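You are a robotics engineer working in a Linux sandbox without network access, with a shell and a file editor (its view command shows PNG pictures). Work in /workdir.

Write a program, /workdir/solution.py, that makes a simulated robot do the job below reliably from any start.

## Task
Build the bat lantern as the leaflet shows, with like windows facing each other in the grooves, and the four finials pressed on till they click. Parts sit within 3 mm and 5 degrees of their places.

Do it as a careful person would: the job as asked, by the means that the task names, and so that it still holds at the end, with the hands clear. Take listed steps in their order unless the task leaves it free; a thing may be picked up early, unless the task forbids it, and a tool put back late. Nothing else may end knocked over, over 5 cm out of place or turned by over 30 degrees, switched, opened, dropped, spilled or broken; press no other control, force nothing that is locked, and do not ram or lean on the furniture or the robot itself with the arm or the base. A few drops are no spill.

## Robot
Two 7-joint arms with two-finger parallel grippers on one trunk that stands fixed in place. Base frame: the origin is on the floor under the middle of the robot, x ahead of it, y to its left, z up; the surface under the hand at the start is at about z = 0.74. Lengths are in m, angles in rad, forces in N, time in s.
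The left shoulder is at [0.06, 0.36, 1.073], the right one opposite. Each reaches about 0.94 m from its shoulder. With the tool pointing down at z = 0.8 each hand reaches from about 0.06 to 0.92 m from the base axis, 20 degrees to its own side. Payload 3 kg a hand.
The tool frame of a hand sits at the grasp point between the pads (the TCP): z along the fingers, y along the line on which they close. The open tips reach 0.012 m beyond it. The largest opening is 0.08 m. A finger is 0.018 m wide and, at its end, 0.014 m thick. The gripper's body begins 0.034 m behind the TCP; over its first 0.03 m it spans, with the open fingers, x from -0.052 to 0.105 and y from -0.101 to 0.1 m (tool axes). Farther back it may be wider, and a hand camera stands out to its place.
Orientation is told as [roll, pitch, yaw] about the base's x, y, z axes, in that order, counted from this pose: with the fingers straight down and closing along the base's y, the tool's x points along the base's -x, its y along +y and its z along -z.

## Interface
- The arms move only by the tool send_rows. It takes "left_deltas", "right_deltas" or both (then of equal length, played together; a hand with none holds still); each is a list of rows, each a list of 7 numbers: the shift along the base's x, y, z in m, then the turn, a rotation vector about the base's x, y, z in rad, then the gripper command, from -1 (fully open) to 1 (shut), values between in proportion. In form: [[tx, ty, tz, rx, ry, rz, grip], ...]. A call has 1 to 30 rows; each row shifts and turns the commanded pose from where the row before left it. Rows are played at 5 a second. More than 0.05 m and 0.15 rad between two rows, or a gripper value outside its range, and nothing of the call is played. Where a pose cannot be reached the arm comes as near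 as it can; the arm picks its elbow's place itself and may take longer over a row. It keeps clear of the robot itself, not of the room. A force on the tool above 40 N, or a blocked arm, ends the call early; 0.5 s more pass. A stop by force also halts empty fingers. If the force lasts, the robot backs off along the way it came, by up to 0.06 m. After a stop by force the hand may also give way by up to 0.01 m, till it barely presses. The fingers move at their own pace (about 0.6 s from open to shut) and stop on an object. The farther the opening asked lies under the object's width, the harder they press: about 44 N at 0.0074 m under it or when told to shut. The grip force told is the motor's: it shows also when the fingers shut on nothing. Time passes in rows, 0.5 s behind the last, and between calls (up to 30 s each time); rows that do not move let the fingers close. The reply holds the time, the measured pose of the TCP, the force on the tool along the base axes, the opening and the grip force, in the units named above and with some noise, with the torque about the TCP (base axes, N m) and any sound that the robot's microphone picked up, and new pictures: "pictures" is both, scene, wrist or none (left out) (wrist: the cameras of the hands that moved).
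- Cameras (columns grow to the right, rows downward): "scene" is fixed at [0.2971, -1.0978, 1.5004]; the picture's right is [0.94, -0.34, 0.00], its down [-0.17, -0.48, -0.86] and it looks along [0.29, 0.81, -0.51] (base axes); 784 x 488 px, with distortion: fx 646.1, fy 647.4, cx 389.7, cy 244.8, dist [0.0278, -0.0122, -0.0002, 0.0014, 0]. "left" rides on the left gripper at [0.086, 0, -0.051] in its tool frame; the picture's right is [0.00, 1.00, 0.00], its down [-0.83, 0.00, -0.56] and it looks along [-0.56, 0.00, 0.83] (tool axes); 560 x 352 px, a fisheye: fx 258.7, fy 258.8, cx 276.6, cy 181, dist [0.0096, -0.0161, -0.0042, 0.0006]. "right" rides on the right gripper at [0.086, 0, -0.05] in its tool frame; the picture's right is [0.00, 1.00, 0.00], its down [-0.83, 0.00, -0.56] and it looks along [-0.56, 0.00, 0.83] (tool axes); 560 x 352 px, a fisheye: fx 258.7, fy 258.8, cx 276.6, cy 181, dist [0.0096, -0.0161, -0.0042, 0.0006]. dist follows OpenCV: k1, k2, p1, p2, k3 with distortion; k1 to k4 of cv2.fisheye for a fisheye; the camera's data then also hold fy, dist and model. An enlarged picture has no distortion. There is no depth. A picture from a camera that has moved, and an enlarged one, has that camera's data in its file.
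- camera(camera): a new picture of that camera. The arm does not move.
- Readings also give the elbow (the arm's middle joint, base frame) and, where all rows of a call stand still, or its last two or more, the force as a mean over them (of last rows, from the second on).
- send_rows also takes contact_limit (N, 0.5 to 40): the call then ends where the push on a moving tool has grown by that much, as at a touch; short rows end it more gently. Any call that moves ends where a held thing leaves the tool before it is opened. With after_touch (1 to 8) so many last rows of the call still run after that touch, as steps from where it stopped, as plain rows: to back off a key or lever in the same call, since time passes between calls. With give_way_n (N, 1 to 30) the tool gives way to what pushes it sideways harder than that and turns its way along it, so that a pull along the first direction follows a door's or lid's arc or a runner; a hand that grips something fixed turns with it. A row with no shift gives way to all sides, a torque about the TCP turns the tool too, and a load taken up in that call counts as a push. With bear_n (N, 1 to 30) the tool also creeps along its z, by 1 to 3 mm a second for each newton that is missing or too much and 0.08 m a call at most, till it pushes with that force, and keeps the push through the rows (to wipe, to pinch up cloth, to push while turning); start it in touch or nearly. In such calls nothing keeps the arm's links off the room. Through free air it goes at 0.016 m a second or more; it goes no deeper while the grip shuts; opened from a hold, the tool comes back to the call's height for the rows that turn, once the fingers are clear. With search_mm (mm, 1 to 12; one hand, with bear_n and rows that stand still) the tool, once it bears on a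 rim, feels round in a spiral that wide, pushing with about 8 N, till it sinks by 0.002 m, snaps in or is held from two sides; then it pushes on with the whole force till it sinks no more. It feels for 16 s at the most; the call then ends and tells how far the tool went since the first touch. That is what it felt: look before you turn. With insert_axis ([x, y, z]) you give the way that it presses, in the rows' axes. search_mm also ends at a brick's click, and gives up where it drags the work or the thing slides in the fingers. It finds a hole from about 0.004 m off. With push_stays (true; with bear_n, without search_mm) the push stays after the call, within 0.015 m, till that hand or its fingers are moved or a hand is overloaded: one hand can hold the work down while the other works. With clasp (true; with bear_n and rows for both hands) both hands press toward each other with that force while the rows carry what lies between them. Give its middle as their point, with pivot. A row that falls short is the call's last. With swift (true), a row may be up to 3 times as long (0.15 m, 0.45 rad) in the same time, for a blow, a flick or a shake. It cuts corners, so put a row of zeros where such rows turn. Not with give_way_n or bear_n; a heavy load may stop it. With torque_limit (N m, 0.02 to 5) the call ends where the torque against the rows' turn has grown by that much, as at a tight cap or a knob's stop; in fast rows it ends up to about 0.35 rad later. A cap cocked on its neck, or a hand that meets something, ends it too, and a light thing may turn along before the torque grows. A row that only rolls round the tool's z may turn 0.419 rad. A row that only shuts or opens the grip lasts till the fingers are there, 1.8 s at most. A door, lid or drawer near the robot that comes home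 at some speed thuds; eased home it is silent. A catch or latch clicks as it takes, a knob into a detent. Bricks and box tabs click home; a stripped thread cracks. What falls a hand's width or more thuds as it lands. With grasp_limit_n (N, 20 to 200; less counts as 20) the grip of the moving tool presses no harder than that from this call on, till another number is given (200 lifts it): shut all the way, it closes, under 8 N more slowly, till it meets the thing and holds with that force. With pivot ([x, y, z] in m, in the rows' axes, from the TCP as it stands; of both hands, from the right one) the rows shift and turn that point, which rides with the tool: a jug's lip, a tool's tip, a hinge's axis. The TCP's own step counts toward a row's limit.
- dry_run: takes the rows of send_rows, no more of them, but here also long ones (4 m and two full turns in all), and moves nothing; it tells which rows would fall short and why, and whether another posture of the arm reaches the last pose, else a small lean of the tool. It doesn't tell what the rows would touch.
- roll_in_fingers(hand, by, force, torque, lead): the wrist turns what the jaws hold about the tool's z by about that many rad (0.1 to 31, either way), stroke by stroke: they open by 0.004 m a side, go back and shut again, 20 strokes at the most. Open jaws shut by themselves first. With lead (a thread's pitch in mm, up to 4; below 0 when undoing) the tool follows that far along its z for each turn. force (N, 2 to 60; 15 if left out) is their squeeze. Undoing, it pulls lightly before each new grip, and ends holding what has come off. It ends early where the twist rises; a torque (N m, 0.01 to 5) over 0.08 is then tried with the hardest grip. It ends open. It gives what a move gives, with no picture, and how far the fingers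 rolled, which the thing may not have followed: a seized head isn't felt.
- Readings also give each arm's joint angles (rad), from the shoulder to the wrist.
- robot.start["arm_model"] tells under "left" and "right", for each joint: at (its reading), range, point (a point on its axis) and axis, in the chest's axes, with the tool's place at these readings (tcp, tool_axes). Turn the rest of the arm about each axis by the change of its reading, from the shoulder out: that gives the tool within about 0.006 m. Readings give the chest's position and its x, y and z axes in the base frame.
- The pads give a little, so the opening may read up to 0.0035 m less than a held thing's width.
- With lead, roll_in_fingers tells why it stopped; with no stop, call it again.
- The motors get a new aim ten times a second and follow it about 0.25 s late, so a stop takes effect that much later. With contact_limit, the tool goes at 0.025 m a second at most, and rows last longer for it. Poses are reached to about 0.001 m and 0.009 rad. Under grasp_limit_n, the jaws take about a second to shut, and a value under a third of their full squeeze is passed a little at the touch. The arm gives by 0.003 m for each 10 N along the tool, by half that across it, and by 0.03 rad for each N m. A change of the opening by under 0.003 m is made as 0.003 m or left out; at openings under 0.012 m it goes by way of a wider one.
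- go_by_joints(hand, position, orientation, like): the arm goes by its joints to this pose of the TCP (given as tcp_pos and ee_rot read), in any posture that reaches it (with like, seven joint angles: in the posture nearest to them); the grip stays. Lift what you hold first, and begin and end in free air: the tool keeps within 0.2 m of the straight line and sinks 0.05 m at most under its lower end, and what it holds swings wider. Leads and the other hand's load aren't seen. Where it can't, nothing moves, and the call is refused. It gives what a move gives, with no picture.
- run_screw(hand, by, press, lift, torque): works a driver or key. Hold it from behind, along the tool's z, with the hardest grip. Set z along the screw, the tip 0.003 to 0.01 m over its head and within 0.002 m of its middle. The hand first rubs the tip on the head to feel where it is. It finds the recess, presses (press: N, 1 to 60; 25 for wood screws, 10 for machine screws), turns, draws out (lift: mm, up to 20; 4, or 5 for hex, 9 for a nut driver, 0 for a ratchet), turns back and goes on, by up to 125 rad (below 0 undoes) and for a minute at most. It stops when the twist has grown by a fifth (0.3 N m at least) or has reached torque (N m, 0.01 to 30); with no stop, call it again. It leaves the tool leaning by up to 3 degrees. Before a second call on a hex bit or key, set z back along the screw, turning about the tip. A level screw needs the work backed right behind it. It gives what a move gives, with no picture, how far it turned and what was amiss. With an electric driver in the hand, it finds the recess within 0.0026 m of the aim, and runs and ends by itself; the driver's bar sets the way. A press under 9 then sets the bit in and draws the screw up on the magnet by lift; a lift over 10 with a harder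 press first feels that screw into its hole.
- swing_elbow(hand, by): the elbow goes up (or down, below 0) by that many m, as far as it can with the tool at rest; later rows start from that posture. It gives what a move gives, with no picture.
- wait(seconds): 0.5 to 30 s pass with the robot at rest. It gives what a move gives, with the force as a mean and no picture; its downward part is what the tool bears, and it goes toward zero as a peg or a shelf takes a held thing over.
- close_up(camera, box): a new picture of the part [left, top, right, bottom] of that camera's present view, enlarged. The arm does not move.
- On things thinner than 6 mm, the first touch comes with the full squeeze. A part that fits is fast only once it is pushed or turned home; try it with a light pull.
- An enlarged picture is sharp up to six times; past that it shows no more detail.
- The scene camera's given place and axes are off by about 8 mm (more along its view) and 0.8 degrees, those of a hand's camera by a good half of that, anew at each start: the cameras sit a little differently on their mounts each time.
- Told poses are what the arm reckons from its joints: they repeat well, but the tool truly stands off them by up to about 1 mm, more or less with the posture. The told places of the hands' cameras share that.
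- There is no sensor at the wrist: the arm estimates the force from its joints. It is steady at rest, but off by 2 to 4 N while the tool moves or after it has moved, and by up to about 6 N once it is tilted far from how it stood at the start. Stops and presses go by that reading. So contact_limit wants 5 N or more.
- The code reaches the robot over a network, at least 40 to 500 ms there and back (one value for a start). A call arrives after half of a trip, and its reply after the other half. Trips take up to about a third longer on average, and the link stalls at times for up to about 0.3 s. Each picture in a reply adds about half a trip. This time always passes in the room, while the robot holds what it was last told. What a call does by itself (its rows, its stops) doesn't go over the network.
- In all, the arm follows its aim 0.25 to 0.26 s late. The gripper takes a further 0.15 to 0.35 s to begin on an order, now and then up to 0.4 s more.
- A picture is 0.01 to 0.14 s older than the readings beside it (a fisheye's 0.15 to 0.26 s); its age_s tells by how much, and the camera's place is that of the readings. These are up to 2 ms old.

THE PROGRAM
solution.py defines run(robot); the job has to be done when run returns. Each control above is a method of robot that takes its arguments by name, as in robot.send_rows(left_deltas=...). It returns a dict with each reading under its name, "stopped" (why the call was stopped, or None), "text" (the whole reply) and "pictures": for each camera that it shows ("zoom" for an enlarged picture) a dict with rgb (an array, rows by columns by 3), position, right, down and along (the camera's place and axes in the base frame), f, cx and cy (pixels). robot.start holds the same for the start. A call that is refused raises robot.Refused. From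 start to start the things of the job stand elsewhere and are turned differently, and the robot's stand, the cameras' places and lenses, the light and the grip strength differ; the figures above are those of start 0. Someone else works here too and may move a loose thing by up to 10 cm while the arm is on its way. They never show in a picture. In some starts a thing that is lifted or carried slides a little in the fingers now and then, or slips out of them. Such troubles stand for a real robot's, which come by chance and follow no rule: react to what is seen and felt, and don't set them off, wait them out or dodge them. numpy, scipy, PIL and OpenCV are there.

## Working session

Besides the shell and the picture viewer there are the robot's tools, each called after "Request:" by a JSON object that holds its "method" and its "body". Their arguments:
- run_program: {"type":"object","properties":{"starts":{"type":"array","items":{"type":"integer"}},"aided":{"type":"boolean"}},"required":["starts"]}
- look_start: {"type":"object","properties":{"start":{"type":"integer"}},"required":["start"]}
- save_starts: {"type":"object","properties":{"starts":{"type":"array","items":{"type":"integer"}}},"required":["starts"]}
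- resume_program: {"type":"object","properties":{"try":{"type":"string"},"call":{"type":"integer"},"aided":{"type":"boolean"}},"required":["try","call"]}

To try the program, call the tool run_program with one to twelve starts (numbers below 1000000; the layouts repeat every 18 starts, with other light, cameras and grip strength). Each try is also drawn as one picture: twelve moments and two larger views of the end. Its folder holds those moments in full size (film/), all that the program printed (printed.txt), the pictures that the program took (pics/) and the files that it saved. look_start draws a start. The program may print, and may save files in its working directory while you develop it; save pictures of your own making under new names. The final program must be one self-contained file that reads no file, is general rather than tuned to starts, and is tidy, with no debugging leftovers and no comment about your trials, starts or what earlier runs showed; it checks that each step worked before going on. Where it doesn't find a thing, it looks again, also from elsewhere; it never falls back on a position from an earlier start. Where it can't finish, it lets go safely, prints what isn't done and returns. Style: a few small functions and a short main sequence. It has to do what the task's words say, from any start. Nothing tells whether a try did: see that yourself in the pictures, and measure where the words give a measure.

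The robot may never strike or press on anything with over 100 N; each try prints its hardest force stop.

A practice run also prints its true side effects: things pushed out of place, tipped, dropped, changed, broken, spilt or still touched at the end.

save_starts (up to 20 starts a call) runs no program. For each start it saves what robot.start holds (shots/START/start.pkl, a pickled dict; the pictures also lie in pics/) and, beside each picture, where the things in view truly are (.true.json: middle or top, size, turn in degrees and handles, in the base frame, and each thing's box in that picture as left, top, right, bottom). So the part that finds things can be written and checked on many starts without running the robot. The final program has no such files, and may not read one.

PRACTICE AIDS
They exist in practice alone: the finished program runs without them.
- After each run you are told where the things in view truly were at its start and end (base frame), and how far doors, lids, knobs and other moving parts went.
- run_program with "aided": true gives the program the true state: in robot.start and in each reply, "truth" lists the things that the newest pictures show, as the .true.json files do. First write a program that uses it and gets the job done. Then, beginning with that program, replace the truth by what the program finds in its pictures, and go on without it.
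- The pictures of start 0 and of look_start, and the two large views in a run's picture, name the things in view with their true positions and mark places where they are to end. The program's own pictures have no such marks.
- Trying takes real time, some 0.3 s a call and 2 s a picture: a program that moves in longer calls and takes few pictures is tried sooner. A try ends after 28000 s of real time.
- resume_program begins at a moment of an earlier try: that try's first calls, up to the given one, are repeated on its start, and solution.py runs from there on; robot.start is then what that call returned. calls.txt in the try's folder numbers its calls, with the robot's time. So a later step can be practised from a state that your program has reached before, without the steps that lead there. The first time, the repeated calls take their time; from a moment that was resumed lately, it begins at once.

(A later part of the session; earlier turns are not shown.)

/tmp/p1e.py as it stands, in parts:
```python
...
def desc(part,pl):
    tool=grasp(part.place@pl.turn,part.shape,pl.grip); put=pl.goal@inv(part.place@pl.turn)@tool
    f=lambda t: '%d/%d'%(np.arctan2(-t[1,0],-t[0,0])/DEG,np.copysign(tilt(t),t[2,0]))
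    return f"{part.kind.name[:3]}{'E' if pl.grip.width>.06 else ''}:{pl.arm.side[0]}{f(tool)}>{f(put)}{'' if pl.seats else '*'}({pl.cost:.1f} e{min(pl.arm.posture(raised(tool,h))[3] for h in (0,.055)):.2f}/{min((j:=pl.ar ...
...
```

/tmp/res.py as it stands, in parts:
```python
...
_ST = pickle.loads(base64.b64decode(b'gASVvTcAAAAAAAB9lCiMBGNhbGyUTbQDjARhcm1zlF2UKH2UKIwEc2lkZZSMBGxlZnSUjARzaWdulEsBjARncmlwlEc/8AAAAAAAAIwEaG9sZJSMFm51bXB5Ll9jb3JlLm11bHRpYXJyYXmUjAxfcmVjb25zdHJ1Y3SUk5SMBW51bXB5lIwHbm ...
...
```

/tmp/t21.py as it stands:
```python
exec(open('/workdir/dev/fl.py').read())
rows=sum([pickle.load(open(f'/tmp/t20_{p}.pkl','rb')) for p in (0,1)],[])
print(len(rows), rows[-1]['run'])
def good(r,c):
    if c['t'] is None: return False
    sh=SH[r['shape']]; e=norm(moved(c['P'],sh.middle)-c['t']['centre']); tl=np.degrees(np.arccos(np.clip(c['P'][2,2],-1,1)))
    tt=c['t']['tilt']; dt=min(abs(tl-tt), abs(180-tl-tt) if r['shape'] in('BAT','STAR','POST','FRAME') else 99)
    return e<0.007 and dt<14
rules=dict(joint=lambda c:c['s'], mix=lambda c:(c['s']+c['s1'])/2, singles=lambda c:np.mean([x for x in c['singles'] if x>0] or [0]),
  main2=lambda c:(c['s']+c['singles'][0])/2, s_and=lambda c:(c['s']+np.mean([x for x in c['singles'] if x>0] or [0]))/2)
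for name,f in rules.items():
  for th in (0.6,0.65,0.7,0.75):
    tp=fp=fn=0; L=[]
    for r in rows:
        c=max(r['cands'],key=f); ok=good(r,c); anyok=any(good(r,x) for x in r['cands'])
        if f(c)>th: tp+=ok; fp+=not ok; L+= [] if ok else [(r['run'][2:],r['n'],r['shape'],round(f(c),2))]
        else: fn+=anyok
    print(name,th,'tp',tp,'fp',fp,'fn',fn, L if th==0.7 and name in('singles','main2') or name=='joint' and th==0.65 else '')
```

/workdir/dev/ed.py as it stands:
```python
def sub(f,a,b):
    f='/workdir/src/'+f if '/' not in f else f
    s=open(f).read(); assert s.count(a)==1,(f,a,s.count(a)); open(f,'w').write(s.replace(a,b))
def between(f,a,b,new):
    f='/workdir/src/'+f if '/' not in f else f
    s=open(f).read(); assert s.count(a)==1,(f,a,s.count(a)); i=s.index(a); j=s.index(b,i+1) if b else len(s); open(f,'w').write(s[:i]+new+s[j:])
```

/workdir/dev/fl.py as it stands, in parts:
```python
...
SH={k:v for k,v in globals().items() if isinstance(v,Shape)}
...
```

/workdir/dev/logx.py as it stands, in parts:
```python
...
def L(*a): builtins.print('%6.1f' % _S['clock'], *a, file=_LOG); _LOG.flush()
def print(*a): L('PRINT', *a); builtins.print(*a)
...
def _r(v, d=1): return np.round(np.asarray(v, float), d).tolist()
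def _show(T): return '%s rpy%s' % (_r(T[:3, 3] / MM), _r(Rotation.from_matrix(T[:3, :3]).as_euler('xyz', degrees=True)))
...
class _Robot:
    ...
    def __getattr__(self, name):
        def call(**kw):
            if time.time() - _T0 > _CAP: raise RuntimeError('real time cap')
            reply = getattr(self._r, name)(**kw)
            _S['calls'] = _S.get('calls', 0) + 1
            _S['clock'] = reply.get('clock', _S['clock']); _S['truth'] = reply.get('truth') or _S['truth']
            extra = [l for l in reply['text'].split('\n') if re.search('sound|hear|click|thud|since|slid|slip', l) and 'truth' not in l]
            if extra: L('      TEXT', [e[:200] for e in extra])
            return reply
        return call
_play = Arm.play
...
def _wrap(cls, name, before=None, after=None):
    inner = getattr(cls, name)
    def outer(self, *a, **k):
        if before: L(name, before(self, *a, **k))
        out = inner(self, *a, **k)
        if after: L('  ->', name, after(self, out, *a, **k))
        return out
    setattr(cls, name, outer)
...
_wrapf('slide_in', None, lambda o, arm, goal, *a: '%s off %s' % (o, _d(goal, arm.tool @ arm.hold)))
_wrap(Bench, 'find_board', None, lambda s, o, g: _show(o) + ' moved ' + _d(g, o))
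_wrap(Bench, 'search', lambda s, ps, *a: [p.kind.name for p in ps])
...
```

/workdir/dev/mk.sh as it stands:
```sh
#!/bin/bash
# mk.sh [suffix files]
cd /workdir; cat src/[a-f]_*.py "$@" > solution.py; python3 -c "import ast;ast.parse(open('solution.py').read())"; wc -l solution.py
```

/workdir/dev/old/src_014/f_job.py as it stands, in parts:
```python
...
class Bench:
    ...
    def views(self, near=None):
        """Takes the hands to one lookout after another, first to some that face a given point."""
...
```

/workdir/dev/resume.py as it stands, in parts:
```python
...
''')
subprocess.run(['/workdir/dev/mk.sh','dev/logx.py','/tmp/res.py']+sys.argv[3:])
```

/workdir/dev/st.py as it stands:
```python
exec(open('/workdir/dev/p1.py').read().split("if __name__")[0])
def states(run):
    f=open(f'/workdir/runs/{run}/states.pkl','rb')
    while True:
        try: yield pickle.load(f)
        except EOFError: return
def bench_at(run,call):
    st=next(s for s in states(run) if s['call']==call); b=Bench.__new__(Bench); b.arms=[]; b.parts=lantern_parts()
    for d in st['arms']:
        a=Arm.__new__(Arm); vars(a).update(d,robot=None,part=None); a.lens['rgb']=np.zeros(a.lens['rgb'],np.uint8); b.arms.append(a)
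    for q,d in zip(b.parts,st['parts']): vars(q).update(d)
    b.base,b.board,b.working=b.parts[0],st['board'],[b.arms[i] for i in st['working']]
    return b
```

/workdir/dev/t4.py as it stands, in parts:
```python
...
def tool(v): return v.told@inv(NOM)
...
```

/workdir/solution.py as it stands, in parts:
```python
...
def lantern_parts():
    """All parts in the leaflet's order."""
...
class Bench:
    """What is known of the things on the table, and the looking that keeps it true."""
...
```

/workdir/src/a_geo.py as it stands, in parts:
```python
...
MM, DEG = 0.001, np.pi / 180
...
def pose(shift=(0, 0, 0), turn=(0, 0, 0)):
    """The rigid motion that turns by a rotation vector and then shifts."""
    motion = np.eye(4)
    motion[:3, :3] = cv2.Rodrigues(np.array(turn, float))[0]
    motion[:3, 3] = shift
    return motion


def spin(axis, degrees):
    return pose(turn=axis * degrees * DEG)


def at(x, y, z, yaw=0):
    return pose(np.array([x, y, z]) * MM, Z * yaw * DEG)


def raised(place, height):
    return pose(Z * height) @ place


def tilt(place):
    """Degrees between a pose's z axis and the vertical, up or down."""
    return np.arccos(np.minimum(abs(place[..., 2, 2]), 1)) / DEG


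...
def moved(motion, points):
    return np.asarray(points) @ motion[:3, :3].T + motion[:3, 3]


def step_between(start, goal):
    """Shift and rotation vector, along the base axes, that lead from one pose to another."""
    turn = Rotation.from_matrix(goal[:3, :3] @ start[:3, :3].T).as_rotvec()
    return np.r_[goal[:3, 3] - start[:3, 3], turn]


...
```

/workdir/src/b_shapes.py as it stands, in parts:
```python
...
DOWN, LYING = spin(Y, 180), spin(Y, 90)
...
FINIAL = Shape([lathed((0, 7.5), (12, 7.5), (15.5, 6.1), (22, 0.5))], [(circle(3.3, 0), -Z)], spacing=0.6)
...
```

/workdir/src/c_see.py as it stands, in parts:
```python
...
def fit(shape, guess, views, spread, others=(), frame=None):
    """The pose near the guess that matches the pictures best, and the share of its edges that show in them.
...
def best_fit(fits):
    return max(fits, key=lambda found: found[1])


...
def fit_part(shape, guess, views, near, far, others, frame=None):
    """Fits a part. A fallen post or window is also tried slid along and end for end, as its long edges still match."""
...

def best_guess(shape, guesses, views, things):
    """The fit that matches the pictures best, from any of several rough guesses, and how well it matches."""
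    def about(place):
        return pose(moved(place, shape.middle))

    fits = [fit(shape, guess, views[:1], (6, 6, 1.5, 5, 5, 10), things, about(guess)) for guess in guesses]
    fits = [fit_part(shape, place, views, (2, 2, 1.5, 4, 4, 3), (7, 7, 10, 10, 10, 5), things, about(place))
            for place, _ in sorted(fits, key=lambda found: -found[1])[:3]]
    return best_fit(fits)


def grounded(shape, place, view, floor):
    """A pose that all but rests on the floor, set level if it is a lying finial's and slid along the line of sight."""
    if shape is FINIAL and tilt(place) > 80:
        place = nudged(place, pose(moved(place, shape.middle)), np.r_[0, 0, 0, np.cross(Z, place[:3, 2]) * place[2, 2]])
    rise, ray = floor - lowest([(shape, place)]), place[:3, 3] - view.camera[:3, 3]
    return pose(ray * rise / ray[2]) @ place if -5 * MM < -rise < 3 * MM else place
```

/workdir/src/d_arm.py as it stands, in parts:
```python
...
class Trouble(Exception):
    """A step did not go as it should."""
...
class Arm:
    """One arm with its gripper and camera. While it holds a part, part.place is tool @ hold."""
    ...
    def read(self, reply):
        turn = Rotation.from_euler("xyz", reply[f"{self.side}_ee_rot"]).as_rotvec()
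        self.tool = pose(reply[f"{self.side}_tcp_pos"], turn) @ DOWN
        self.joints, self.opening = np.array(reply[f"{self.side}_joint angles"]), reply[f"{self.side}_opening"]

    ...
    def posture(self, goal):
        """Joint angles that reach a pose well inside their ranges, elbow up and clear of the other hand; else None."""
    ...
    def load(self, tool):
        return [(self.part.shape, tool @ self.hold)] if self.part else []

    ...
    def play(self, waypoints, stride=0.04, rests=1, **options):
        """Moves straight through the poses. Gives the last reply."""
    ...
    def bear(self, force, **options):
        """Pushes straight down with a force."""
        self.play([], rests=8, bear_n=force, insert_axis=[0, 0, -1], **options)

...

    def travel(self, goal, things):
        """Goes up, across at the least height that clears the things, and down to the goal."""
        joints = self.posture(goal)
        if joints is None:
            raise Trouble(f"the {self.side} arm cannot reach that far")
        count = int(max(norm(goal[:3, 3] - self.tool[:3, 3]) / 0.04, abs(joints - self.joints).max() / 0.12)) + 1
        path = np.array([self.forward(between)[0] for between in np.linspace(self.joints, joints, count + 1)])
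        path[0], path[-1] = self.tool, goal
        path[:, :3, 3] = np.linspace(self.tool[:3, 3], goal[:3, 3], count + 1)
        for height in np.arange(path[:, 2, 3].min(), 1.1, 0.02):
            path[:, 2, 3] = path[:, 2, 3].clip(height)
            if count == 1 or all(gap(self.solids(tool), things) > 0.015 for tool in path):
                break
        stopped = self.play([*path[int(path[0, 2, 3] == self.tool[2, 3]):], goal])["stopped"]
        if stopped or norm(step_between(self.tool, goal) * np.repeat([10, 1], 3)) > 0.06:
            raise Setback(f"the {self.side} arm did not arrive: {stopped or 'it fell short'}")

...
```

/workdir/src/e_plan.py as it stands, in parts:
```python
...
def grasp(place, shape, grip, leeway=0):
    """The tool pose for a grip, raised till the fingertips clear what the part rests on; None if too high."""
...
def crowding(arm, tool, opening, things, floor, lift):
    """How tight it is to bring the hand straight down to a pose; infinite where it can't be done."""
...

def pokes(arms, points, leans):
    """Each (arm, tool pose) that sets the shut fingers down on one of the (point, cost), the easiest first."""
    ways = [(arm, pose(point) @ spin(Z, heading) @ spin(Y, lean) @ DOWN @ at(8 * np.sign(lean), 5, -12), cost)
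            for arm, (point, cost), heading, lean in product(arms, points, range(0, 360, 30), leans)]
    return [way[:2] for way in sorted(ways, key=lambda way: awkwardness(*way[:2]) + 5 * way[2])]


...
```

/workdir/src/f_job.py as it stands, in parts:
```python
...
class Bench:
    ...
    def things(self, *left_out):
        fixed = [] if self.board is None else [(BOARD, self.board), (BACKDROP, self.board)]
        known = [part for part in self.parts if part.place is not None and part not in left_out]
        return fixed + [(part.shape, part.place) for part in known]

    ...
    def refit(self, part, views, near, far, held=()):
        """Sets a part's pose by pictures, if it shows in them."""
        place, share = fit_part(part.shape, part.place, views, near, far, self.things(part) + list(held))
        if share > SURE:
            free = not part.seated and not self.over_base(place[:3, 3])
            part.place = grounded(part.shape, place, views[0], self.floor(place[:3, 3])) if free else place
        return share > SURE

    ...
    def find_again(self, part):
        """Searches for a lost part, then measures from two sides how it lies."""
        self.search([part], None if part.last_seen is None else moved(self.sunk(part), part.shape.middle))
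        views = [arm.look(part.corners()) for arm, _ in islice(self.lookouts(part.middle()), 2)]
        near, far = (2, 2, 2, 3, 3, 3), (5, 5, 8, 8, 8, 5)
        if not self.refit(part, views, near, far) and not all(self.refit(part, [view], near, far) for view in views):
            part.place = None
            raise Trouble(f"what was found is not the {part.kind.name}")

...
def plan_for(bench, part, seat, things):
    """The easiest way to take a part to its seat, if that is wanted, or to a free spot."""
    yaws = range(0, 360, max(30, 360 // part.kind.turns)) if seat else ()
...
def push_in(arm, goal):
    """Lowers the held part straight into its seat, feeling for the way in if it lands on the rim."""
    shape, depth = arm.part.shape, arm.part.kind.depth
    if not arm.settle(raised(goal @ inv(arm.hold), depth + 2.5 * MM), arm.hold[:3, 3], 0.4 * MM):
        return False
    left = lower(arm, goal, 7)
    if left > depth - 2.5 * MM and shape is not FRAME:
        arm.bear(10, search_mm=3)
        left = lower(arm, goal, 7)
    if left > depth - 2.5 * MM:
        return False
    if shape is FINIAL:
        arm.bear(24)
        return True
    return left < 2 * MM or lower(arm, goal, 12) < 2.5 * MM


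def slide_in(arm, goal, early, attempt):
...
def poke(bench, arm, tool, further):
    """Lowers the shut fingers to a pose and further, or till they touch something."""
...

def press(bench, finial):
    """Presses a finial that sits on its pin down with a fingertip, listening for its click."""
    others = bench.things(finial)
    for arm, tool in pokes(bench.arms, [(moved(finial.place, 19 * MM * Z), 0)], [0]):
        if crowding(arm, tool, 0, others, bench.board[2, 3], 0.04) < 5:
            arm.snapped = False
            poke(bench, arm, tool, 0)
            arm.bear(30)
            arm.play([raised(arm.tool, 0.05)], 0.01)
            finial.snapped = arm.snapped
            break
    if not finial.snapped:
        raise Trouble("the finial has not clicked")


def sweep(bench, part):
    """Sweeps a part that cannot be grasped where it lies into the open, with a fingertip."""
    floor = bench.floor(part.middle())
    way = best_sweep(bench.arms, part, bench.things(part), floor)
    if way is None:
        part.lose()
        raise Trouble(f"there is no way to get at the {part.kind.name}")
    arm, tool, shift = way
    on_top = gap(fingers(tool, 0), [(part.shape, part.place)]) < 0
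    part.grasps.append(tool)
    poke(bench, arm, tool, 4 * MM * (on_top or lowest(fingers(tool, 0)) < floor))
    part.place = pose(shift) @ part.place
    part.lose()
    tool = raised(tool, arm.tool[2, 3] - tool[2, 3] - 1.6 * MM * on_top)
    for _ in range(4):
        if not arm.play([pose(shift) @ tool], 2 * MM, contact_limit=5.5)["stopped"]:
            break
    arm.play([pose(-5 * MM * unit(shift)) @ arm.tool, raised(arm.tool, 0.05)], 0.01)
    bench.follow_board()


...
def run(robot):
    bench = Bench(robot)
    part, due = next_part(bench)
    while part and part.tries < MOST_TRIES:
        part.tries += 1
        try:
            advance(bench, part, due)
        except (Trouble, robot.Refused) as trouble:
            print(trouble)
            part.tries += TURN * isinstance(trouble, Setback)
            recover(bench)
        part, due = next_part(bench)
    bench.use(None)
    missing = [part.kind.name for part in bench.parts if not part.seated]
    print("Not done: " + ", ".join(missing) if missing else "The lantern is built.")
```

```bash
cd /workdir; cat >> /tmp/t21.py <<'E'
f=rules['main2']
for r in rows:
    c=max(r['cands'],key=f); ok=good(r,c)
    if (not ok and f(c)>0.58) or (ok and f(c)<0.72):
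        sh=SH[r['shape']]
        print(r['run'],r['n'],r['shape'],ok,'%.2f joint %.2f'%(f(c),c['s']),np.round(c['singles'],2), c['t'] and (np.round((moved(c['P'],sh.middle)-c['t']['centre'])*1000), c['t']['tilt']), round(tilt(c['P'])))
E
python3 /tmp/t21.py | tail -n +22
```

```text
018_start38 170 BAT True 0.69 joint 0.64 [0.74 0.34] (array([ 0.,  1., -3.]), 82) 83
018_start39 276 STAR True 0.70 joint 0.61 [0.79 0.66] (array([-1.,  1., -1.]), 93) 87
018_start40 39 ROOF True 0.72 joint 0.64 [0.8  0.71] (array([-0.,  0.,  1.]), 0) 1
018_start40 180 STAR True 0.69 joint 0.60 [0.78 0.9 ] (array([-1., -0.,  1.]), 90) 90
018_start40 184 STAR True 0.72 joint 0.64 [0.79 0.9 ] (array([-2., -0.,  1.]), 90) 89
018_start41 43 CANDLE True 0.66 joint 0.68 [0.64 0.7 ] (array([ 1.,  2., -1.]), 14) 9
018_start41 51 FINIAL False 0.67 joint 0.67 [0.67 0.  ] (array([-51.,  75.,  -6.]), 90) 85
018_start41 292 BAT False 0.69 joint 0.44 [0.94 0.19] (array([43., 66., 50.]), 90) 56
018_start41 361 BAT False 0.61 joint 0.47 [0.75 0.31] (array([13., 30., -3.]), 5) 6
018_start39 123 STAR False 0.59 joint 0.52 [0.66 0.44] (array([  3., -11.,  -8.]), 91) 87
018_start40 45 FINIAL True 0.66 joint 0.71 [0.62 0.83] (array([ 2.,  0., -3.]), 90) 77
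018_start40 182 STAR True 0.70 joint 0.61 [0.8 0.9] (array([-1., -0.,  1.]), 90) 89
018_start41 319 BAT True 0.72 joint 0.79 [0.64 0.93] (array([-1.,  1., -1.]), 90) 90
018_start42 135 STAR True 0.61 joint 0.49 [0.73 0.44] (array([ 2., -1., -5.]), 93) 86
018_start42 154 STAR True 0.69 joint 0.54 [0.85 0.83] (array([ 0., -0., -2.]), 93) 87
018_start42 266 STAR True 0.70 joint 0.64 [0.76 0.46] (array([ 3., -2., -4.]), 96) 83
018_start42 270 STAR True 0.52 joint 0.48 [0.56 0.35] (array([ 1., -2., -2.]), 96) 87
018_start42 301 STAR False 0.69 joint 0.56 [0.83 0.75] (array([-0.,  4., -6.]), 101) 79
```

```bash
cd /workdir; python3 - <<'E'
exec(open('dev/ed.py').read())
between('src/c_see.py','def best_guess(','def grounded(','''def best_guess(shape, guesses, views, things):
    """The best fit from any of several rough guesses, and how well it matches. The first view counts most."""
    def about(place):
        return pose(moved(place, shape.middle))

    def refined(guess):
        place, share = fit_part(shape, guess, views, (2, 2, 1.5, 4, 4, 3), (7, 7, 10, 10, 10, 5), things, about(guess))
        return place, (share + fit(shape, place, views[:1], (1, 1, 1, 0.1, 0.1, 0.1), things)[1]) / 2

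    fits = [fit(shape, guess, views[:1], (6, 6, 1.5, 5, 5, 10), things, about(guess)) for guess in guesses]
    return best_fit(refined(place) for place, _ in sorted(fits, key=lambda found: -found[1])[:3])


''')
sub('src/f_job.py','all(self.refit(part, [view], near, far) for view in views)','all(self.refit(part, [view], near, near) for view in views)')
sub('dev/logx.py',"    return reply\nArm.play = _logged_play","""    if waypoints and not options and norm(step_between(waypoints[-1], self.tool) * np.repeat([10, 1], 3)) > 0.06:
        L('      SHORT', _r(self.joints, 2), re.sub(r'(left|right)_\\w+:.*\\n', '', reply['text']).replace('\\n', ' | ')[:900])
    return reply
Arm.play = _logged_play""")
E
cat dev/ed.py; sed -n '/^def best_guess/,/^def grounded/p' src/c_see.py
cat > /tmp/t22.py <<'E'
exec(open('/workdir/dev/st.py').read())
for call in (348,366,371,393,406,411,432):
    b=bench_at('025_start80',call); print(call,[np.round(a.joints,2).tolist() for a in b.arms])
b=bench_at('025_start80',366); p=b.parts[12]; pl=plan_for(b,p,True,b.things(p)); print(desc(p,pl))
arm=pl.arm; goal=raised(grasp(p.place@pl.turn,p.shape,pl.grip),0.055); print(goal.round(3), arm.tool.round(3)); print(np.round(arm.posture(goal),2)); print(arm.limits.round(2))
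E
dev/mk.sh >/dev/null; python3 /tmp/t22.py
```

```text
def sub(f,a,b):
    f='/workdir/src/'+f if '/' not in f else f
    s=open(f).read(); assert s.count(a)==1,(f,a,s.count(a)); open(f,'w').write(s.replace(a,b))
def between(f,a,b,new):
    f='/workdir/src/'+f if '/' not in f else f
    s=open(f).read(); assert s.count(a)==1,(f,a,s.count(a)); i=s.index(a); j=s.index(b,i+1) if b else len(s); open(f,'w').write(s[:i]+new+s[j:])
def best_guess(shape, guesses, views, things):
    """The best fit from any of several rough guesses, and how well it matches. The first view counts most."""
    def about(place):
        return pose(moved(place, shape.middle))

    def refined(guess):
        place, share = fit_part(shape, guess, views, (2, 2, 1.5, 4, 4, 3), (7, 7, 10, 10, 10, 5), things, about(guess))
        return place, (share + fit(shape, place, views[:1], (1, 1, 1, 0.1, 0.1, 0.1), things)[1]) / 2

    fits = [fit(shape, guess, views[:1], (6, 6, 1.5, 5, 5, 10), things, about(guess)) for guess in guesses]
    return best_fit(refined(place) for place, _ in sorted(fits, key=lambda found: -found[1])[:3])


def grounded(shape, place, view, floor):
348 [[0.34, -0.99, -0.38, 2.93, 0.13, 0.78, -0.89], [0.45, 0.56, 0.37, 1.56, -0.33, 1.25, -0.47]]
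366 [[2.4, -1.32, -1.9, 1.96, -0.74, 1.55, 1.0], [0.06, -0.92, -0.09, 2.91, 0.48, 0.84, -1.14]]
371 [[2.86, -1.39, -1.5, 2.05, -1.93, 2.19, 0.29], [0.06, -0.92, -0.09, 2.91, 0.48, 0.84, -1.14]]
393 [[2.6, -0.89, -2.17, 1.37, -0.9, 1.4, -0.88], [0.06, -0.92, -0.09, 2.91, 0.48, 0.84, -1.14]]
406 [[2.84, -0.65, -1.88, 2.07, 1.71, -0.54, -0.5], [0.06, -0.92, -0.09, 2.91, 0.48, 0.84, -1.14]]
411 [[2.44, -0.21, -1.96, 2.35, 0.04, 0.52, 1.07], [0.06, -0.92, -0.09, 2.91, 0.48, 0.84, -1.14]]
432 [[0.72, -1.2, -0.78, 2.91, -0.51, 0.85, -0.42], [0.25, 0.69, 0.34, 1.53, -0.26, 0.96, 0.1]]
fin:l-118/45>-90/-30*(13.5)
[[ 0.333  0.875  0.35   0.53 ]
 [ 0.624 -0.483  0.614 -0.05 ]
 [ 0.707  0.014 -0.707  0.817]
 [ 0.     0.     0.     1.   ]] [[-0.704 -0.    -0.71   0.449]
 [ 0.014  1.    -0.014  0.141]
 [ 0.71  -0.02  -0.704  0.809]
 [ 0.     0.     0.     1.   ]]
[ 0.9   0.77  0.    1.64 -0.78  1.21 -0.7 ]
[[-2.74  2.74]
 [-1.61  1.61]
 [-2.74  2.74]
 [ 0.65  2.92]
 [-2.74  2.74]
 [ 0.25  3.  ]
 [-3.53  1.96]]
```

```bash
cd /workdir; cat > /tmp/t23.py <<'E'
import pickle,os,numpy as np
def states(run):
    f=open(f'/workdir/runs/{run}/states.pkl','rb')
    while True:
        try: yield pickle.load(f)
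        except EOFError: return
allj=[]
for run in sorted(os.listdir('/workdir/runs')):
    if run[:3]<'018' or not os.path.exists(f'/workdir/runs/{run}/states.pkl'): continue
    out=[]
    for s in states(run):
        for a in s['arms']:
            j=a['joints']; allj.append(j)
            if abs(j[2])>1.1 or j[5]<0.1: out.append((s['call'],a['side'][0],np.round(j,1).tolist()))
    if out: print(run,len(out),out[:2])
allj=np.array(allj); print(np.histogram(abs(allj[:,2]),np.arange(0,3,0.2))[0])
E
python3 /tmp/t23.py | cut -c1-200; grep -c "did not arrive" runs/0{18,19,20,21,25}*/log.txt | grep -v ":0"
```

```text
018_start41 10 [(995, 'l', [-1.2, -1.4, 2.0, 1.7, 1.3, 0.6, 0.3]), (1007, 'l', [-1.3, -1.1, 1.8, 1.7, 1.1, 1.1, 0.3])]
019_start38 11 [(1138, 'l', [-2.3, 1.3, 2.3, 2.9, -0.7, 0.9, -0.3]), (1378, 'l', [-2.2, 1.5, 2.2, 2.9, -0.9, 1.1, -0.1])]
019_start41 22 [(320, 'r', [-2.2, 1.4, 2.2, 2.9, -0.8, 1.0, -0.2]), (333, 'r', [-2.2, 1.4, 2.2, 2.9, -0.8, 1.0, -0.2])]
019_start52 1 [(76, 'l', [-0.7, 0.6, 1.0, 2.6, 0.0, 0.1, -1.4])]
019_start54 1 [(287, 'l', [-0.6, 1.0, 1.2, 1.9, 0.4, 0.4, -1.8])]
020_start58 7 [(441, 'r', [-0.6, 0.6, 1.0, 2.6, 0.1, 0.1, -1.4]), (482, 'l', [-0.6, 0.6, 1.0, 2.6, 0.3, 0.0, -1.6])]
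020_start61 9 [(530, 'l', [0.2, 0.7, 0.6, 2.2, 0.4, 0.1, -1.3]), (1025, 'l', [-0.9, 0.4, 1.4, 2.0, -0.3, 1.3, 0.6])]
020_start63 5 [(470, 'l', [2.3, 1.1, -2.5, 2.8, 1.1, 1.4, -1.6]), (483, 'l', [1.9, 1.1, -1.7, 2.0, 1.0, 1.7, -0.1])]
021_start70 16 [(160, 'l', [-2.3, 1.3, 2.3, 2.9, -0.7, 0.9, -0.3]), (182, 'l', [-2.3, 1.3, 2.3, 2.9, -0.7, 0.9, -0.3])]
021_start72 7 [(355, 'l', [-0.7, 0.3, 1.1, 2.0, -0.2, 1.2, 0.6]), (383, 'l', [-0.7, 0.4, 1.3, 1.9, -0.3, 1.3, 0.6])]
021_start73 1 [(478, 'l', [-2.3, 1.4, 2.2, 2.9, -0.7, 1.0, -0.2])]
021_start76 4 [(349, 'r', [-0.7, 0.7, 0.9, 2.6, -0.2, 0.1, -1.3]), (393, 'r', [-2.0, -0.9, 2.2, 1.5, 0.8, 1.0, -0.5])]
022_start72 7 [(349, 'l', [-0.7, 0.3, 1.2, 2.0, -0.2, 1.2, 0.6]), (381, 'l', [-0.8, 0.4, 1.3, 2.0, -0.3, 1.3, 0.6])]
024_start61 5 [(1053, 'l', [-2.2, 1.4, 2.2, 2.9, -0.8, 1.0, -0.2]), (1069, 'l', [-0.9, 0.5, 1.4, 2.0, -0.4, 1.3, 0.7])]
025_start80 8 [(366, 'l', [2.4, -1.3, -1.9, 2.0, -0.7, 1.6, 1.0]), (371, 'l', [2.9, -1.4, -1.5, 2.1, -1.9, 2.2, 0.3])]
025_start84 1 [(488, 'l', [-2.4, 1.2, 2.4, 2.9, -0.5, 0.9, -0.4])]
025_start86 3 [(375, 'l', [-1.9, -1.1, 1.9, 1.4, 1.0, 1.4, -0.5]), (393, 'l', [-1.3, -0.9, 2.1, 2.2, 1.1, 0.8, 0.1])]
025_start88 13 [(156, 'l', [-2.3, 1.3, 2.3, 2.9, -0.7, 1.0, -0.3]), (176, 'l', [-2.3, 1.3, 2.3, 2.9, -0.7, 1.0, -0.3])]
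025_start89 1 [(442, 'l', [-0.6, 0.6, 0.9, 2.6, 0.4, 0.1, -1.7])]
[2132 1131  407  125   91   19   16    3    2    9   42   41    4    0]
runs/019_start45/log.txt:17
runs/019_start52/log.txt:55
runs/021_start75/log.txt:1
runs/025_start80/log.txt:3
```

```bash
cd /workdir; python3 - <<'E'
exec(open('dev/ed.py').read())
sub('e_plan.py','''def pokes(arms, points, leans):
    """Each (arm, tool pose) that sets the shut fingers down on one of the (point, cost), the easiest first."""
    ways = [(arm, pose(point) @ spin(Z, heading) @ spin(Y, lean) @ DOWN @ at(8 * np.sign(lean), 5, -12), cost)
''','''def pokes(arms, points, leans, edge=8):
    """Each (arm, tool pose) that sets a shut finger's lower edge on one of the (point, cost), the easiest first."""
    ways = [(arm, pose(point) @ spin(Z, heading) @ spin(Y, lean) @ DOWN @ at(edge * np.sign(lean), 5, -12), cost)
''')
between('f_job.py','def press(','def sweep(','''def press(bench, finial):
    """Presses a finial that sits on its pin down with a fingertip, in up to three ways, listening for its click."""
    others, floor = bench.things(finial), bench.board[2, 3]
    ways = pokes(bench.arms, [(moved(finial.place, 19 * MM * Z), 0)], range(-30, 31, 15), edge=0)
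    for arm, tool in islice((way for way in ways if crowding(*way, 0, others, floor, 0.04) < 4), 3):
        if not finial.snapped:
            arm.snapped = False
            poke(bench, arm, tool, 0)
            arm.bear(30)
            arm.play([raised(arm.tool, 0.05)], 0.01)
            finial.snapped = arm.snapped
    finial.seated = True


''')
sub('f_job.py','''        arm.bear(24)
        return True
''','''        arm.bear(24)
        if not arm.snapped:
            arm.bear(30)
        return True
''')
sub('f_job.py','''    missing = [part.kind.name for part in bench.parts if not part.seated]
''','''    missing = [part.kind.name for part in bench.parts if not (part.snapped if part.shape is FINIAL else part.seated)]
''')
sub('d_arm.py','''    def travel(self, goal, things):
        """Goes up, across at the least height that clears the things, and down to the goal."""
        joints = self.posture(goal)
        if joints is None:
            raise Trouble(f"the {self.side} arm cannot reach that far")
''','''    def unwind(self):
        """Takes an arm whose shoulder or wrist has turned over back to its usual posture, high above the table."""
        rest = pose((0.5, 0.25 * self.sign, 1.12))
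        above = raised(self.tool, max(0, 1 - self.tool[2, 3]))
        self.play([above, pose(rest[:3, 3] - above[:3, 3]) @ above])
        with suppress(self.robot.Refused):
            self.read(self.robot.go_by_joints(hand=self.side, position=rest[:3, 3].tolist(), orientation=[0, 0, 0],
                                              like=self.posture(rest @ DOWN).tolist()))

    def travel(self, goal, things):
        """Goes up, across at the least height that clears the things, and down to the goal."""
        joints = self.posture(goal)
        if joints is None:
            raise Trouble(f"the {self.side} arm cannot reach that far")
        if abs(self.joints[[2, 4]]).max() > 1.7:
            self.unwind()
''')
sub('dev/logx.py',"_wrap(Bench, 'find_board'","_wrap(Arm, 'unwind', lambda s: s.side + str(_r(s.joints, 2)) + _show(s.tool), lambda s, o: str(_r(s.joints, 2)) + _show(s.tool))\n_wrap(Bench, 'find_board'")
sub('dev/logx.py',"            reply = getattr(self._r, name)(**kw)\n","""            try: reply = getattr(self._r, name)(**kw)
            except self.Refused as e: L('      REFUSED', name, str(e)[:600]); _S['calls'] = _S.get('calls', 0) + 1; raise
""")
E
cat >> /tmp/t23.py <<'E'
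print(np.histogram(abs(allj[:,4]),np.arange(0,3,0.2))[0])
E
python3 /tmp/t23.py | tail -1; dev/mk.sh; cat > /tmp/t22.py <<'E'
exec(open('/workdir/dev/st.py').read())
b=bench_at('025_start93',424); f=b.parts[11]
for a in b.arms: print(a.posture(pose((0.5,0.25*a.sign,1.12))@DOWN))
ways = pokes(b.arms, [(moved(f.place, 19 * MM * Z), 0)], range(-30, 31, 15), edge=0)
g=lambda t: '%d/%d'%(np.arctan2(-t[1,0],-t[0,0])/DEG,np.copysign(tilt(t),t[2,0]))
print([(a.side[0],g(t),round(crowding(a,t,0,b.things(f),b.board[2,3],0.04),1)) for a,t in ways[:60]])
E
python3 /tmp/t22.py; cat dev/resume.py
```

```text
[1275 1155  949  313  207   33   77    6    1    1    3    2    0    0]
1466 solution.py
[ 2.45052470e-01 -3.19410665e-01  0.00000000e+00  2.28663107e+00
  1.96262485e-04  1.17503994e+00  2.46643823e-01]
[ 2.45855489e-01 -3.18761655e-01  0.00000000e+00  2.28588253e+00
  7.57902453e-04  1.17688701e+00  2.46551232e-01]
[('l', '-30/-14', np.float64(0.5)), ('l', '-30/0', inf), ('l', '0/0', inf), ('l', '0/-14', np.float64(0.5)), ('l', '-59/0', inf), ('l', '29/0', inf), ('l', '-59/-14', np.float64(0.5)), ('l', '-90/0', inf), ('r', '29/-14', np.float64(0.9)), ('l', '59/0', inf), ('l', '29/-14', np.float64(0.6)), ('r', '59/-14', np.float64(1.6)), ('r', '29/0', inf), ('r', '59/0', inf), ('r', '0/-14', np.float64(2.2)), ('l', '-120/0', inf), ('l', '90/0', inf), ('r', '0/0', inf), ('r', '90/0', inf), ('l', '-149/0', inf), ('l', '-90/-14', np.float64(2.9)), ('l', '119/0', inf), ('r', '-30/0', inf), ('r', '119/0', inf), ('l', '150/14', np.float64(0.5)), ('l', '180/0', inf), ('l', '150/0', inf), ('l', '180/14', np.float64(0.5)), ('l', '119/14', inf), ('r', '90/-14', inf), ('l', '-149/14', np.float64(1.1)), ('l', '90/14', np.float64(1.4)), ('r', '-59/0', inf), ('r', '-30/-14', inf), ('r', '150/0',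 inf), ('l', '59/-14', inf), ('r', '-149/14', np.float64(1.0)), ('r', '180/14', np.float64(1.3)), ('r', '-90/0', inf), ('l', '-120/14', inf), ('r', '180/0', inf), ('l', '59/14', inf), ('r', '-120/14', inf), ('r', '150/14', inf), ('r', '-120/0', inf), ('r', '-149/0', inf), ('l', '-120/-14', inf), ('l', '-90/14', inf), ('r', '-90/14', inf), ('l', '29/14', inf), ('r', '119/14', inf), ('r', '119/-14', inf), ('l', '90/-14', inf), ('l', '-30/-30', np.float64(0.6)), ('r', '-59/-14', inf), ('l', '-59/14', inf), ('l', '0/14', inf), ('r', '-59/14', inf), ('l', '0/-30', np.float64(0.6)), ('l', '-30/14', inf)]
# resume.py run call -> writes solution.py that goes on from that state
import sys,pickle,base64,subprocess
run,call=sys.argv[1],int(sys.argv[2]); f=open(f'/workdir/runs/{run}/states.pkl','rb')
while True:
    st=pickle.load(f)
    if st['call']==call: break
open('/tmp/res.py','w').write(f'''
import base64
_ST = pickle.loads(base64.b64decode({base64.b64encode(pickle.dumps(st))!r}))
_S['calls'] = _ST['call']
def _init(self, robot):
    self.robot, self.arms, self.parts = robot, [], lantern_parts()
    for d in _ST['arms']:
        a = Arm.__new__(Arm); vars(a).update(d, robot=robot, part=None); a.lens['rgb'] = np.zeros(a.lens['rgb'], np.uint8); self.arms.append(a)
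    for q, d in zip(self.parts, _ST['parts']): vars(q).update(d)
    self.base, self.board, self.working = self.parts[0], _ST['board'], [self.arms[i] for i in _ST['working']]
Bench.__init__ = _init
''')
subprocess.run(['/workdir/dev/mk.sh','dev/logx.py','/tmp/res.py']+sys.argv[3:])
```

```bash
cd /workdir; cat > dev/resume.py <<'E'
# resume.py run:call ... -> writes solution.py that goes on from whichever of those states matches robot.start
import sys,pickle,base64,subprocess
sts=[]
for a in sys.argv[1:]:
    if ':' not in a: continue
    run,call=a.split(':'); f=open(f'/workdir/runs/{run}/states.pkl','rb')
    while True:
        st=pickle.load(f)
        if st['call']==int(call): break
    sts.append(st)
open('/tmp/res.py','w').write(f'''
import base64
_STS = pickle.loads(base64.b64decode({base64.b64encode(pickle.dumps(sts))!r}))
def _init(self, robot):
    s = robot.start
    if 'left_joint angles' in s: _ST = min(_STS, key=lambda t: sum(norm(a['joints'] - s[a['side'] + '_joint angles']) for a in t['arms']))
    else:
        at_ = np.array(next(iter(s['pictures'].values()))['position']); _ST = min(_STS, key=lambda t: min(norm((a['tool'] @ a['eye'])[:3, 3] - at_) for a in t['arms']))
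    _S['calls'] = _ST['call']
    self.robot, self.arms, self.parts = robot, [], lantern_parts()
    for d in _ST['arms']:
        a = Arm.__new__(Arm); vars(a).update(d, robot=robot, part=None); a.lens['rgb'] = np.zeros(a.lens['rgb'], np.uint8); self.arms.append(a)
    for q, d in zip(self.parts, _ST['parts']): vars(q).update(d)
    self.base, self.board, self.working = self.parts[0], _ST['board'], [self.arms[i] for i in _ST['working']]
Bench.__init__ = _init
''')
subprocess.run(['/workdir/dev/mk.sh','dev/logx.py','/tmp/res.py']+[a for a in sys.argv[1:] if ':' not in a])
E
python3 dev/resume.py 025_start93:424 025_start80:366
```

```text
1610 solution.py
```

Request:
{"method": "resume_program", "body": {"try": "025_start93", "call": 424, "aided": true}}

```text
start 93: the program ran to its end; ended at 1216 s after 176 calls; force stops 0; side effects: none; picture: runs/026_start93/film.png
truly, at the start (base frame, m): lantern base middle [0.76, 0.07, 0.754], turned -90.0 degrees; pillar candle middle [0.871, 0.336, 0.775], turned 145.0 degrees; grooved post middle [0.75, 0.305, 0.804], turned -90.0 degrees; bat window middle [0.799, -0.08, 0.791], turned -90.0 degrees; grooved post middle [0.75, 0.235, 0.804], turned -90.0 degrees; bat window middle [0.869, -0.08, 0.791], turned -90.0 degrees; grooved post middle [0.825, 0.305, 0.804], turned -90.0 degrees; star window middle [0.799, -0.19, 0.791], turned -90.0 degrees; grooved post middle [0.825, 0.235, 0.804], turned -90.0 degrees; star window middle [0.869, -0.19, 0.791], turned -90.0 degrees; top frame middle [0.7, -0.08, 0.758], turned -90.0 degrees; lantern roof middle [0.803, -0.288, 0.771], turned -126.0 degrees; finial middle [0.816, 0.272, 0.753], turned 58.0 degrees; finial middle [0.61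, 0.278, 0.747], turned 103.0 degrees; finial middle [0.642, 0.339, 0.753], turned 7.0 degrees; finial middle [0.772, 0.27, 0.753], turned 23.0 degrees
truly, at the end (base frame, m): lantern base middle [0.762, 0.07, 0.754], turned -90.0 degrees; pillar candle middle [0.762, 0.07, 0.785], turned -115.0 degrees; grooved post middle [0.722, 0.029, 0.811], turned -90.0 degrees; bat window middle [0.802, 0.069, 0.807], turned -90.0 degrees; grooved post middle [0.802, 0.03, 0.811], turned -90.0 degrees; bat window middle [0.722, 0.069, 0.807], turned -90.0 degrees; grooved post middle [0.722, 0.109, 0.811], turned -90.0 degrees; star window middle [0.762, 0.109, 0.807], turned 0.0 degrees; grooved post middle [0.802, 0.11, 0.811], turned -90.0 degrees; star window middle [0.762, 0.029, 0.807], turned 0.0 degrees; top frame middle [0.762, 0.07, 0.857], turned -89.0 degrees; lantern roof middle [0.762, 0.069, 0.879], turned -90.0 degrees; finial middle [0.802, 0.11, 0.871], turned -59.0 degrees; finial middle [0.802, 0.03, 0.871], turned -46.0 degrees; finial middle [0.722, 0.029, 0.871], turned -82.0 degrees; finial middle [0.722, 0.109, 0.871], turned -93.0 degrees
The lantern is built.
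```

Request:
{"method": "resume_program", "body": {"try": "025_start80", "call": 366, "aided": true}}

```text
start 80: the program ran to its end; ended at 1069 s after 214 calls; force stops 0; side effects: none; picture: runs/027_start80/film.png
truly, at the start (base frame, m): lantern base middle [0.634, 0.028, 0.754], turned -88.0 degrees; pillar candle middle [0.731, 0.085, 0.775], turned 73.0 degrees; grooved post middle [0.615, 0.262, 0.804], turned -88.0 degrees; bat window middle [0.679, -0.121, 0.791], turned -88.0 degrees; grooved post middle [0.618, 0.192, 0.804], turned -88.0 degrees; bat window middle [0.749, -0.118, 0.791], turned -88.0 degrees; grooved post middle [0.69, 0.265, 0.804], turned -88.0 degrees; star window middle [0.683, -0.23, 0.791], turned -88.0 degrees; grooved post middle [0.693, 0.195, 0.804], turned -88.0 degrees; star window middle [0.753, -0.228, 0.791], turned -88.0 degrees; top frame middle [0.58, -0.124, 0.758], turned -88.0 degrees; lantern roof middle [0.529, -0.263, 0.771], turned 163.0 degrees; finial middle [0.772, 0.277, 0.753], turned -28.0 degrees; finial middle [0.648, 0.149, 0.753], turned -3.0 degrees; finial middle [0.531, -0.049, 0.753], turned -26.0 degrees; finial middle [0.537, 0.307, 0.753], turned 51.0 degrees
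truly, at the end (base frame, m): lantern base middle [0.636, 0.028, 0.754], turned -88.0 degrees; grooved post middle [0.597, -0.013, 0.811], turned -88.0 degrees; bat window middle [0.676, 0.03, 0.807], turned -88.0 degrees; grooved post middle [0.677, -0.01, 0.811], turned -88.0 degrees; bat window middle [0.596, 0.026, 0.807], turned -88.0 degrees; grooved post middle [0.594, 0.067, 0.811], turned -87.0 degrees; star window middle [0.634, 0.068, 0.807], turned -178.0 degrees; grooved post middle [0.674, 0.07, 0.811], turned -177.0 degrees; star window middle [0.637, -0.012, 0.807], turned -177.0 degrees; top frame middle [0.636, 0.028, 0.857], turned -88.0 degrees; lantern roof middle [0.636, 0.029, 0.88], turned 92.0 degrees; finial middle [0.597, -0.013, 0.871], turned -65.0 degrees; finial middle [0.677, -0.01, 0.871], turned -165.0 degrees; finial middle [0.674, 0.07, 0.871], turned 21.0 degrees; finial middle [0.594, 0.067, 0.871], turned 76.0 degrees
the finial is not where it was seen
the finial did not stay where it was put
The lantern is built.
```

```bash
cd /workdir; head -12 runs/026_start93/log.txt | cut -c1-220; echo; grep -A3 "unwind\|REFUSED\|SHORT" runs/027_start80/log.txt | cut -c1-420; sed -n '/^ *[0-9.]* .*call 36[6-9]/,+3p' runs/027_start80/log.txt | cut -c1-100; head -8 runs/027_start80/calls.txt; sed -n '366,376p' runs/027_start80/calls.txt
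```

```text
   0.0 advance =========== finial #11 try 7 call 424
 854.0       play l {'contact_limit': 7} err [-0.3, -0.85, 4.03] [-0.02, -0.59, 0.28] z 895.5 F [0.3, -1.2, 4.6] w 0.0 
 856.3       TEXT ['heard: snap']
 856.3       play l {'bear_n': 30, 'insert_axis': [0, 0, -1]} err  z 877.1 F [-4.7, 1.0, 27.5] w 0.0 
 858.1       play l {} err [-1.9, 0.4, -19.4] [0.22, 0.6, 0.03] z 907.7 F [0.9, 0.2, 0.0] w 0.0 
 858.1       SHORT [0.34, 0.89, 0.11, 1.22, -0.08, 0.77, -0.08] clock: 858.1 | left_joint angles: [0.335, 0.888, 0.108, 1.222, -0.075, 0.771, -0.079] | right_joint angles: [-0.106, -0.916, 0.065, 2.892, 0.648, 0.913, -1.
 858.1   -> advance SEATED
 858.1 advance =========== finial #12 try 1 call 430
 858.1   -> plan_for finial w23 left 66/1>-90/0 aside cost 25.5 goal [559.0, 110.0, 747.0]
 866.1    nof#1 FINIAL sh 0.84 (0.85/141) moved [0.42, -0.08, 0.47] [0.41, 0.45, -2.57] at [827.0, 268.2, 753.7] rpy[54.5, 88.9, -151.6] TRUTH d[-0.9, -1.0, 0.9] yaw 63.0 tilt 90
 872.7       play l {'contact_limit': 7} err [1.1, -0.18, 0.18] [0.24, 0.27, 0.18] z 759.3 F [0.3, -1.7, -0.4] w 0.0331 
 876.5   -> pick w 0.0218

 659.6 unwind left[2.4, -1.32, -1.9, 1.96, -0.74, 1.55, 1.0][449.2, 140.6, 809.2] rpy[-178.4, -45.2, 178.9]
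 666.4   -> unwind [0.25, -0.32, -0.0, 2.29, -0.0, 1.17, 0.24][499.7, 249.9, 1119.0] rpy[180.0, 0.2, 179.9]
 671.8       play l {} err [1.42, 0.4, 1.55] [0.31, -0.12, 0.04] z 818.8 F [0.3, 0.3, -0.5] w 0.0234 
 671.8    nof#1 FINIAL sh 0.76 (0.75/190) moved [2.36, -0.67, 1.34] [-1.84, 0.34, 0.44] at [538.3, -39.2, 754.7] rpy[38.1, 87.7, -80.3] TRUTH d[0.1, 1.1, 2.0] yaw -29.0 tilt 90
 679.5       play l {'contact_limit': 7} err [0.06, 0.12, -0.02] [-0.06, 0.01, 0.22] z 762.5 F [-0.8, -1.9, 0.4] w 0.0234 
--
 738.4       SHORT [0.44, 0.63, 0.05, 1.56, -0.24, 1.08, -0.91] clock: 738.4 | left_joint angles: [0.443, 0.634, 0.049, 1.555, -0.244, 1.077, -0.911] | right_joint angles: [0.061, -0.925, -0.089, 2.909, 0.473, 0.841, -1.138] | left joints allow a turn about the tool's z of: [2.967, -3.491] | chest position: [-0.0, -0.0001, 1.0731] | chest axes: [[1.0, 0.0, 0.0], [0.0, 1.0, 0.0], [0.0, 0.0, 1.0]]
 738.4    nof#10 LANTERN sh 0.84 (0.83/1881) moved [0.02, -0.4, 0.73] [-0.07, -0.1, -0.18] at [635.4, 29.1, 746.6] rpy[-0.1, -0.1, 2.1] TRUTH d[-0.6, 1.1, 0.6] yaw -88.0 tilt 0
 738.4    nof#11 LANTERN sh 0.93 (0.93/2793) moved [0.49, -1.08, 0.84] [-0.0, -0.01, 0.1] at [635.9, 28.0, 747.4] rpy[-0.1, -0.1, 2.2] TRUTH d[-0.1, 0.1, 1.4] yaw -88.0 tilt 0
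 738.4    nof#12 FINIAL sh 0.81 (0.71/168 0.92/168) moved [-0.13, -0.25, 0.39] [-0.23, -0.1, -0.79] at [673.9, 70.9, 860.2] rpy[-0.2, -0.1, 1.6] TRUTH d[-0.1, 2.0, 0.2] yaw 22.0 tilt 0
--
 901.7       SHORT [0.47, 0.41, 0.12, 2.0, -0.31, 0.59, 0.78] clock: 901.7 | left_joint angles: [0.206, -0.948, -0.239, 2.918, 0.311, 0.796, -1.019] | right_joint angles: [0.471, 0.412, 0.12, 1.995, -0.309, 0.586, 0.777] | right joints allow a turn about the tool's z of: [2.094, -4.887] | chest position: [-0.0, -0.0001, 1.0731] | chest axes: [[1.0, 0.0, 0.0], [0.0, 1.0, 0.0], [0.0, 0.0, 1.0]]
 901.7    nof#37 LANTERN sh 0.90 (0.90/1975) moved [0.19, -0.22, 0.9] [0.02, -0.1, 0.24] at [635.8, 28.4, 746.7] rpy[0.0, -0.1, 2.5] TRUTH d[-0.2, 0.4, 0.7] yaw -88.0 tilt 0
 901.7    nof#38 LANTERN sh 0.90 (0.90/2913) moved [-0.87, 1.06, -0.58] [-0.02, 0.02, -0.12] at [634.9, 29.4, 746.1] rpy[-0.0, -0.1, 2.4] TRUTH d[-1.1, 1.4, 0.1] yaw -88.0 tilt 0
 901.7    nof#39 FINIAL sh 0.76 (0.76/172 0.77/168) moved [0.07, -1.02, 0.95] [-0.41, 0.77, -1.38] at [597.1, -13.8, 860.8] rpy[-0.4, 0.8, 0.9] TRUTH d[0.2, 0.3, 0.8] yaw -66.0 tilt 0
--
 978.3       SHORT [0.2, 0.57, 0.49, 1.86, -0.27, 0.56, -0.28] clock: 978.3 | left_joint angles: [-0.347, -0.948, 0.272, 2.869, 0.826, 1.037, -1.403] | right_joint angles: [0.201, 0.569, 0.494, 1.857, -0.272, 0.557, -0.276] | right joints allow a turn about the tool's z of: [2.967, -3.84] | chest position: [-0.0, -0.0001, 1.0731] | chest axes: [[1.0, 0.0, 0.0], [0.0, 1.0, 0.0], [0.0, 0.0, 1.0]]
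 978.3    nof#49 LANTERN sh 0.86 (0.86/2128) moved [0.32, 0.11, 0.32] [0.01, -0.04, -0.33] at [637.0, 28.4, 746.1] rpy[0.0, -0.0, 2.2] TRUTH d[1.0, 0.4, 0.1] yaw -88.0 tilt 0
 978.3    nof#50 LANTERN sh 0.90 (0.90/2850) moved [-1.71, 0.54, -0.64] [0.0, 0.01, 0.05] at [635.3, 29.0, 745.5] rpy[0.0, -0.0, 2.2] TRUTH d[-0.7, 1.0, -0.5] yaw -88.0 tilt 0
 978.3    nof#51 FINIAL sh 0.83 (0.85/172 0.80/168) moved [0.4, 0.43, 0.56] [0.06, 0.86, 0.45] at [595.3, 67.1, 860.6] rpy[0.1, 0.9, 2.9] TRUTH d[1.4, 0.1, 0.6] yaw 77.0 tilt 0
--
1019.9       SHORT [0.26, 0.69, 0.32, 1.52, -0.26, 0.96, 0.09] clock: 1019.9 | left_joint angles: [-0.346, -0.948, 0.272, 2.869, 0.826, 1.037, -1.401] | right_joint angles: [0.262, 0.691, 0.321, 1.525, -0.255, 0.962, 0.089] | right joints allow a turn about the tool's z of: [2.443, -4.014] | chest position: [-0.0002, -0.0001, 1.073] | chest axes: [[1.0, 0.0, 0.0], [0.0, 1.0, 0.0], [0.0, 0.0, 1.0]]
1019.9    nof#57 LANTERN sh 0.80 (0.79/2405) moved [0.19, 0.21, 0.52] [-0.03, -0.06, -0.14] at [636.0, 28.5, 746.4] rpy[-0.0, -0.1, 2.3] TRUTH d[0.0, 0.5, 0.4] yaw -88.0 tilt 0
1019.9    nof#58 LANTERN sh 0.90 (0.90/3130) moved [-1.13, 1.17, -0.24] [-0.01, 0.01, -0.02] at [634.9, 29.6, 746.1] rpy[-0.0, -0.0, 2.3] TRUTH d[-1.1, 1.6, 0.1] yaw -88.0 tilt 0
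1019.9    nof#59 FINIAL sh 0.91 (0.92/178 0.91/168) moved [0.32, 0.22, 0.53] [0.04, -0.24, -0.31] at [677.8, -9.8, 860.4] rpy[0.0, -0.2, 2.3] TRUTH d[0.7, 0.2, 0.4] yaw -165.0 tilt 0
   0.0 advance =========== finial #12 try 1 call 366
   0.0   -> plan_for finial w15 left -118/45>-90/-30 aside cost 13.5 goal [436.0, 223.0, 742.0]
 659.6 unwind left[2.4, -1.32, -1.9, 1.96, -0.74, 1.55, 1.0][449.2, 140.6, 809.2] rpy[-178.4, -45.2,
 666.4   -> unwind [0.25, -0.32, -0.0, 2.29, -0.0, 1.17, 0.24][499.7, 249.9, 1119.0] rpy[180.0, 0.2,
1 3.4 s send_rows
2 6.8 s send_rows
3 8.2 s send_rows
4 11.4 s send_rows
5 11.5 s camera
6 12.0 s close_up
7 14.1 s send_rows
8 14.2 s close_up
366 658.3 s close_up
367 659.6 s send_rows
368 662.4 s send_rows
369 666.4 s go_by_joints
370 671.8 s send_rows
371 671.9 s close_up
372 675.6 s send_rows
373 676.9 s send_rows
374 679.5 s send_rows
375 680.7 s send_rows
376 681.5 s send_rows
```

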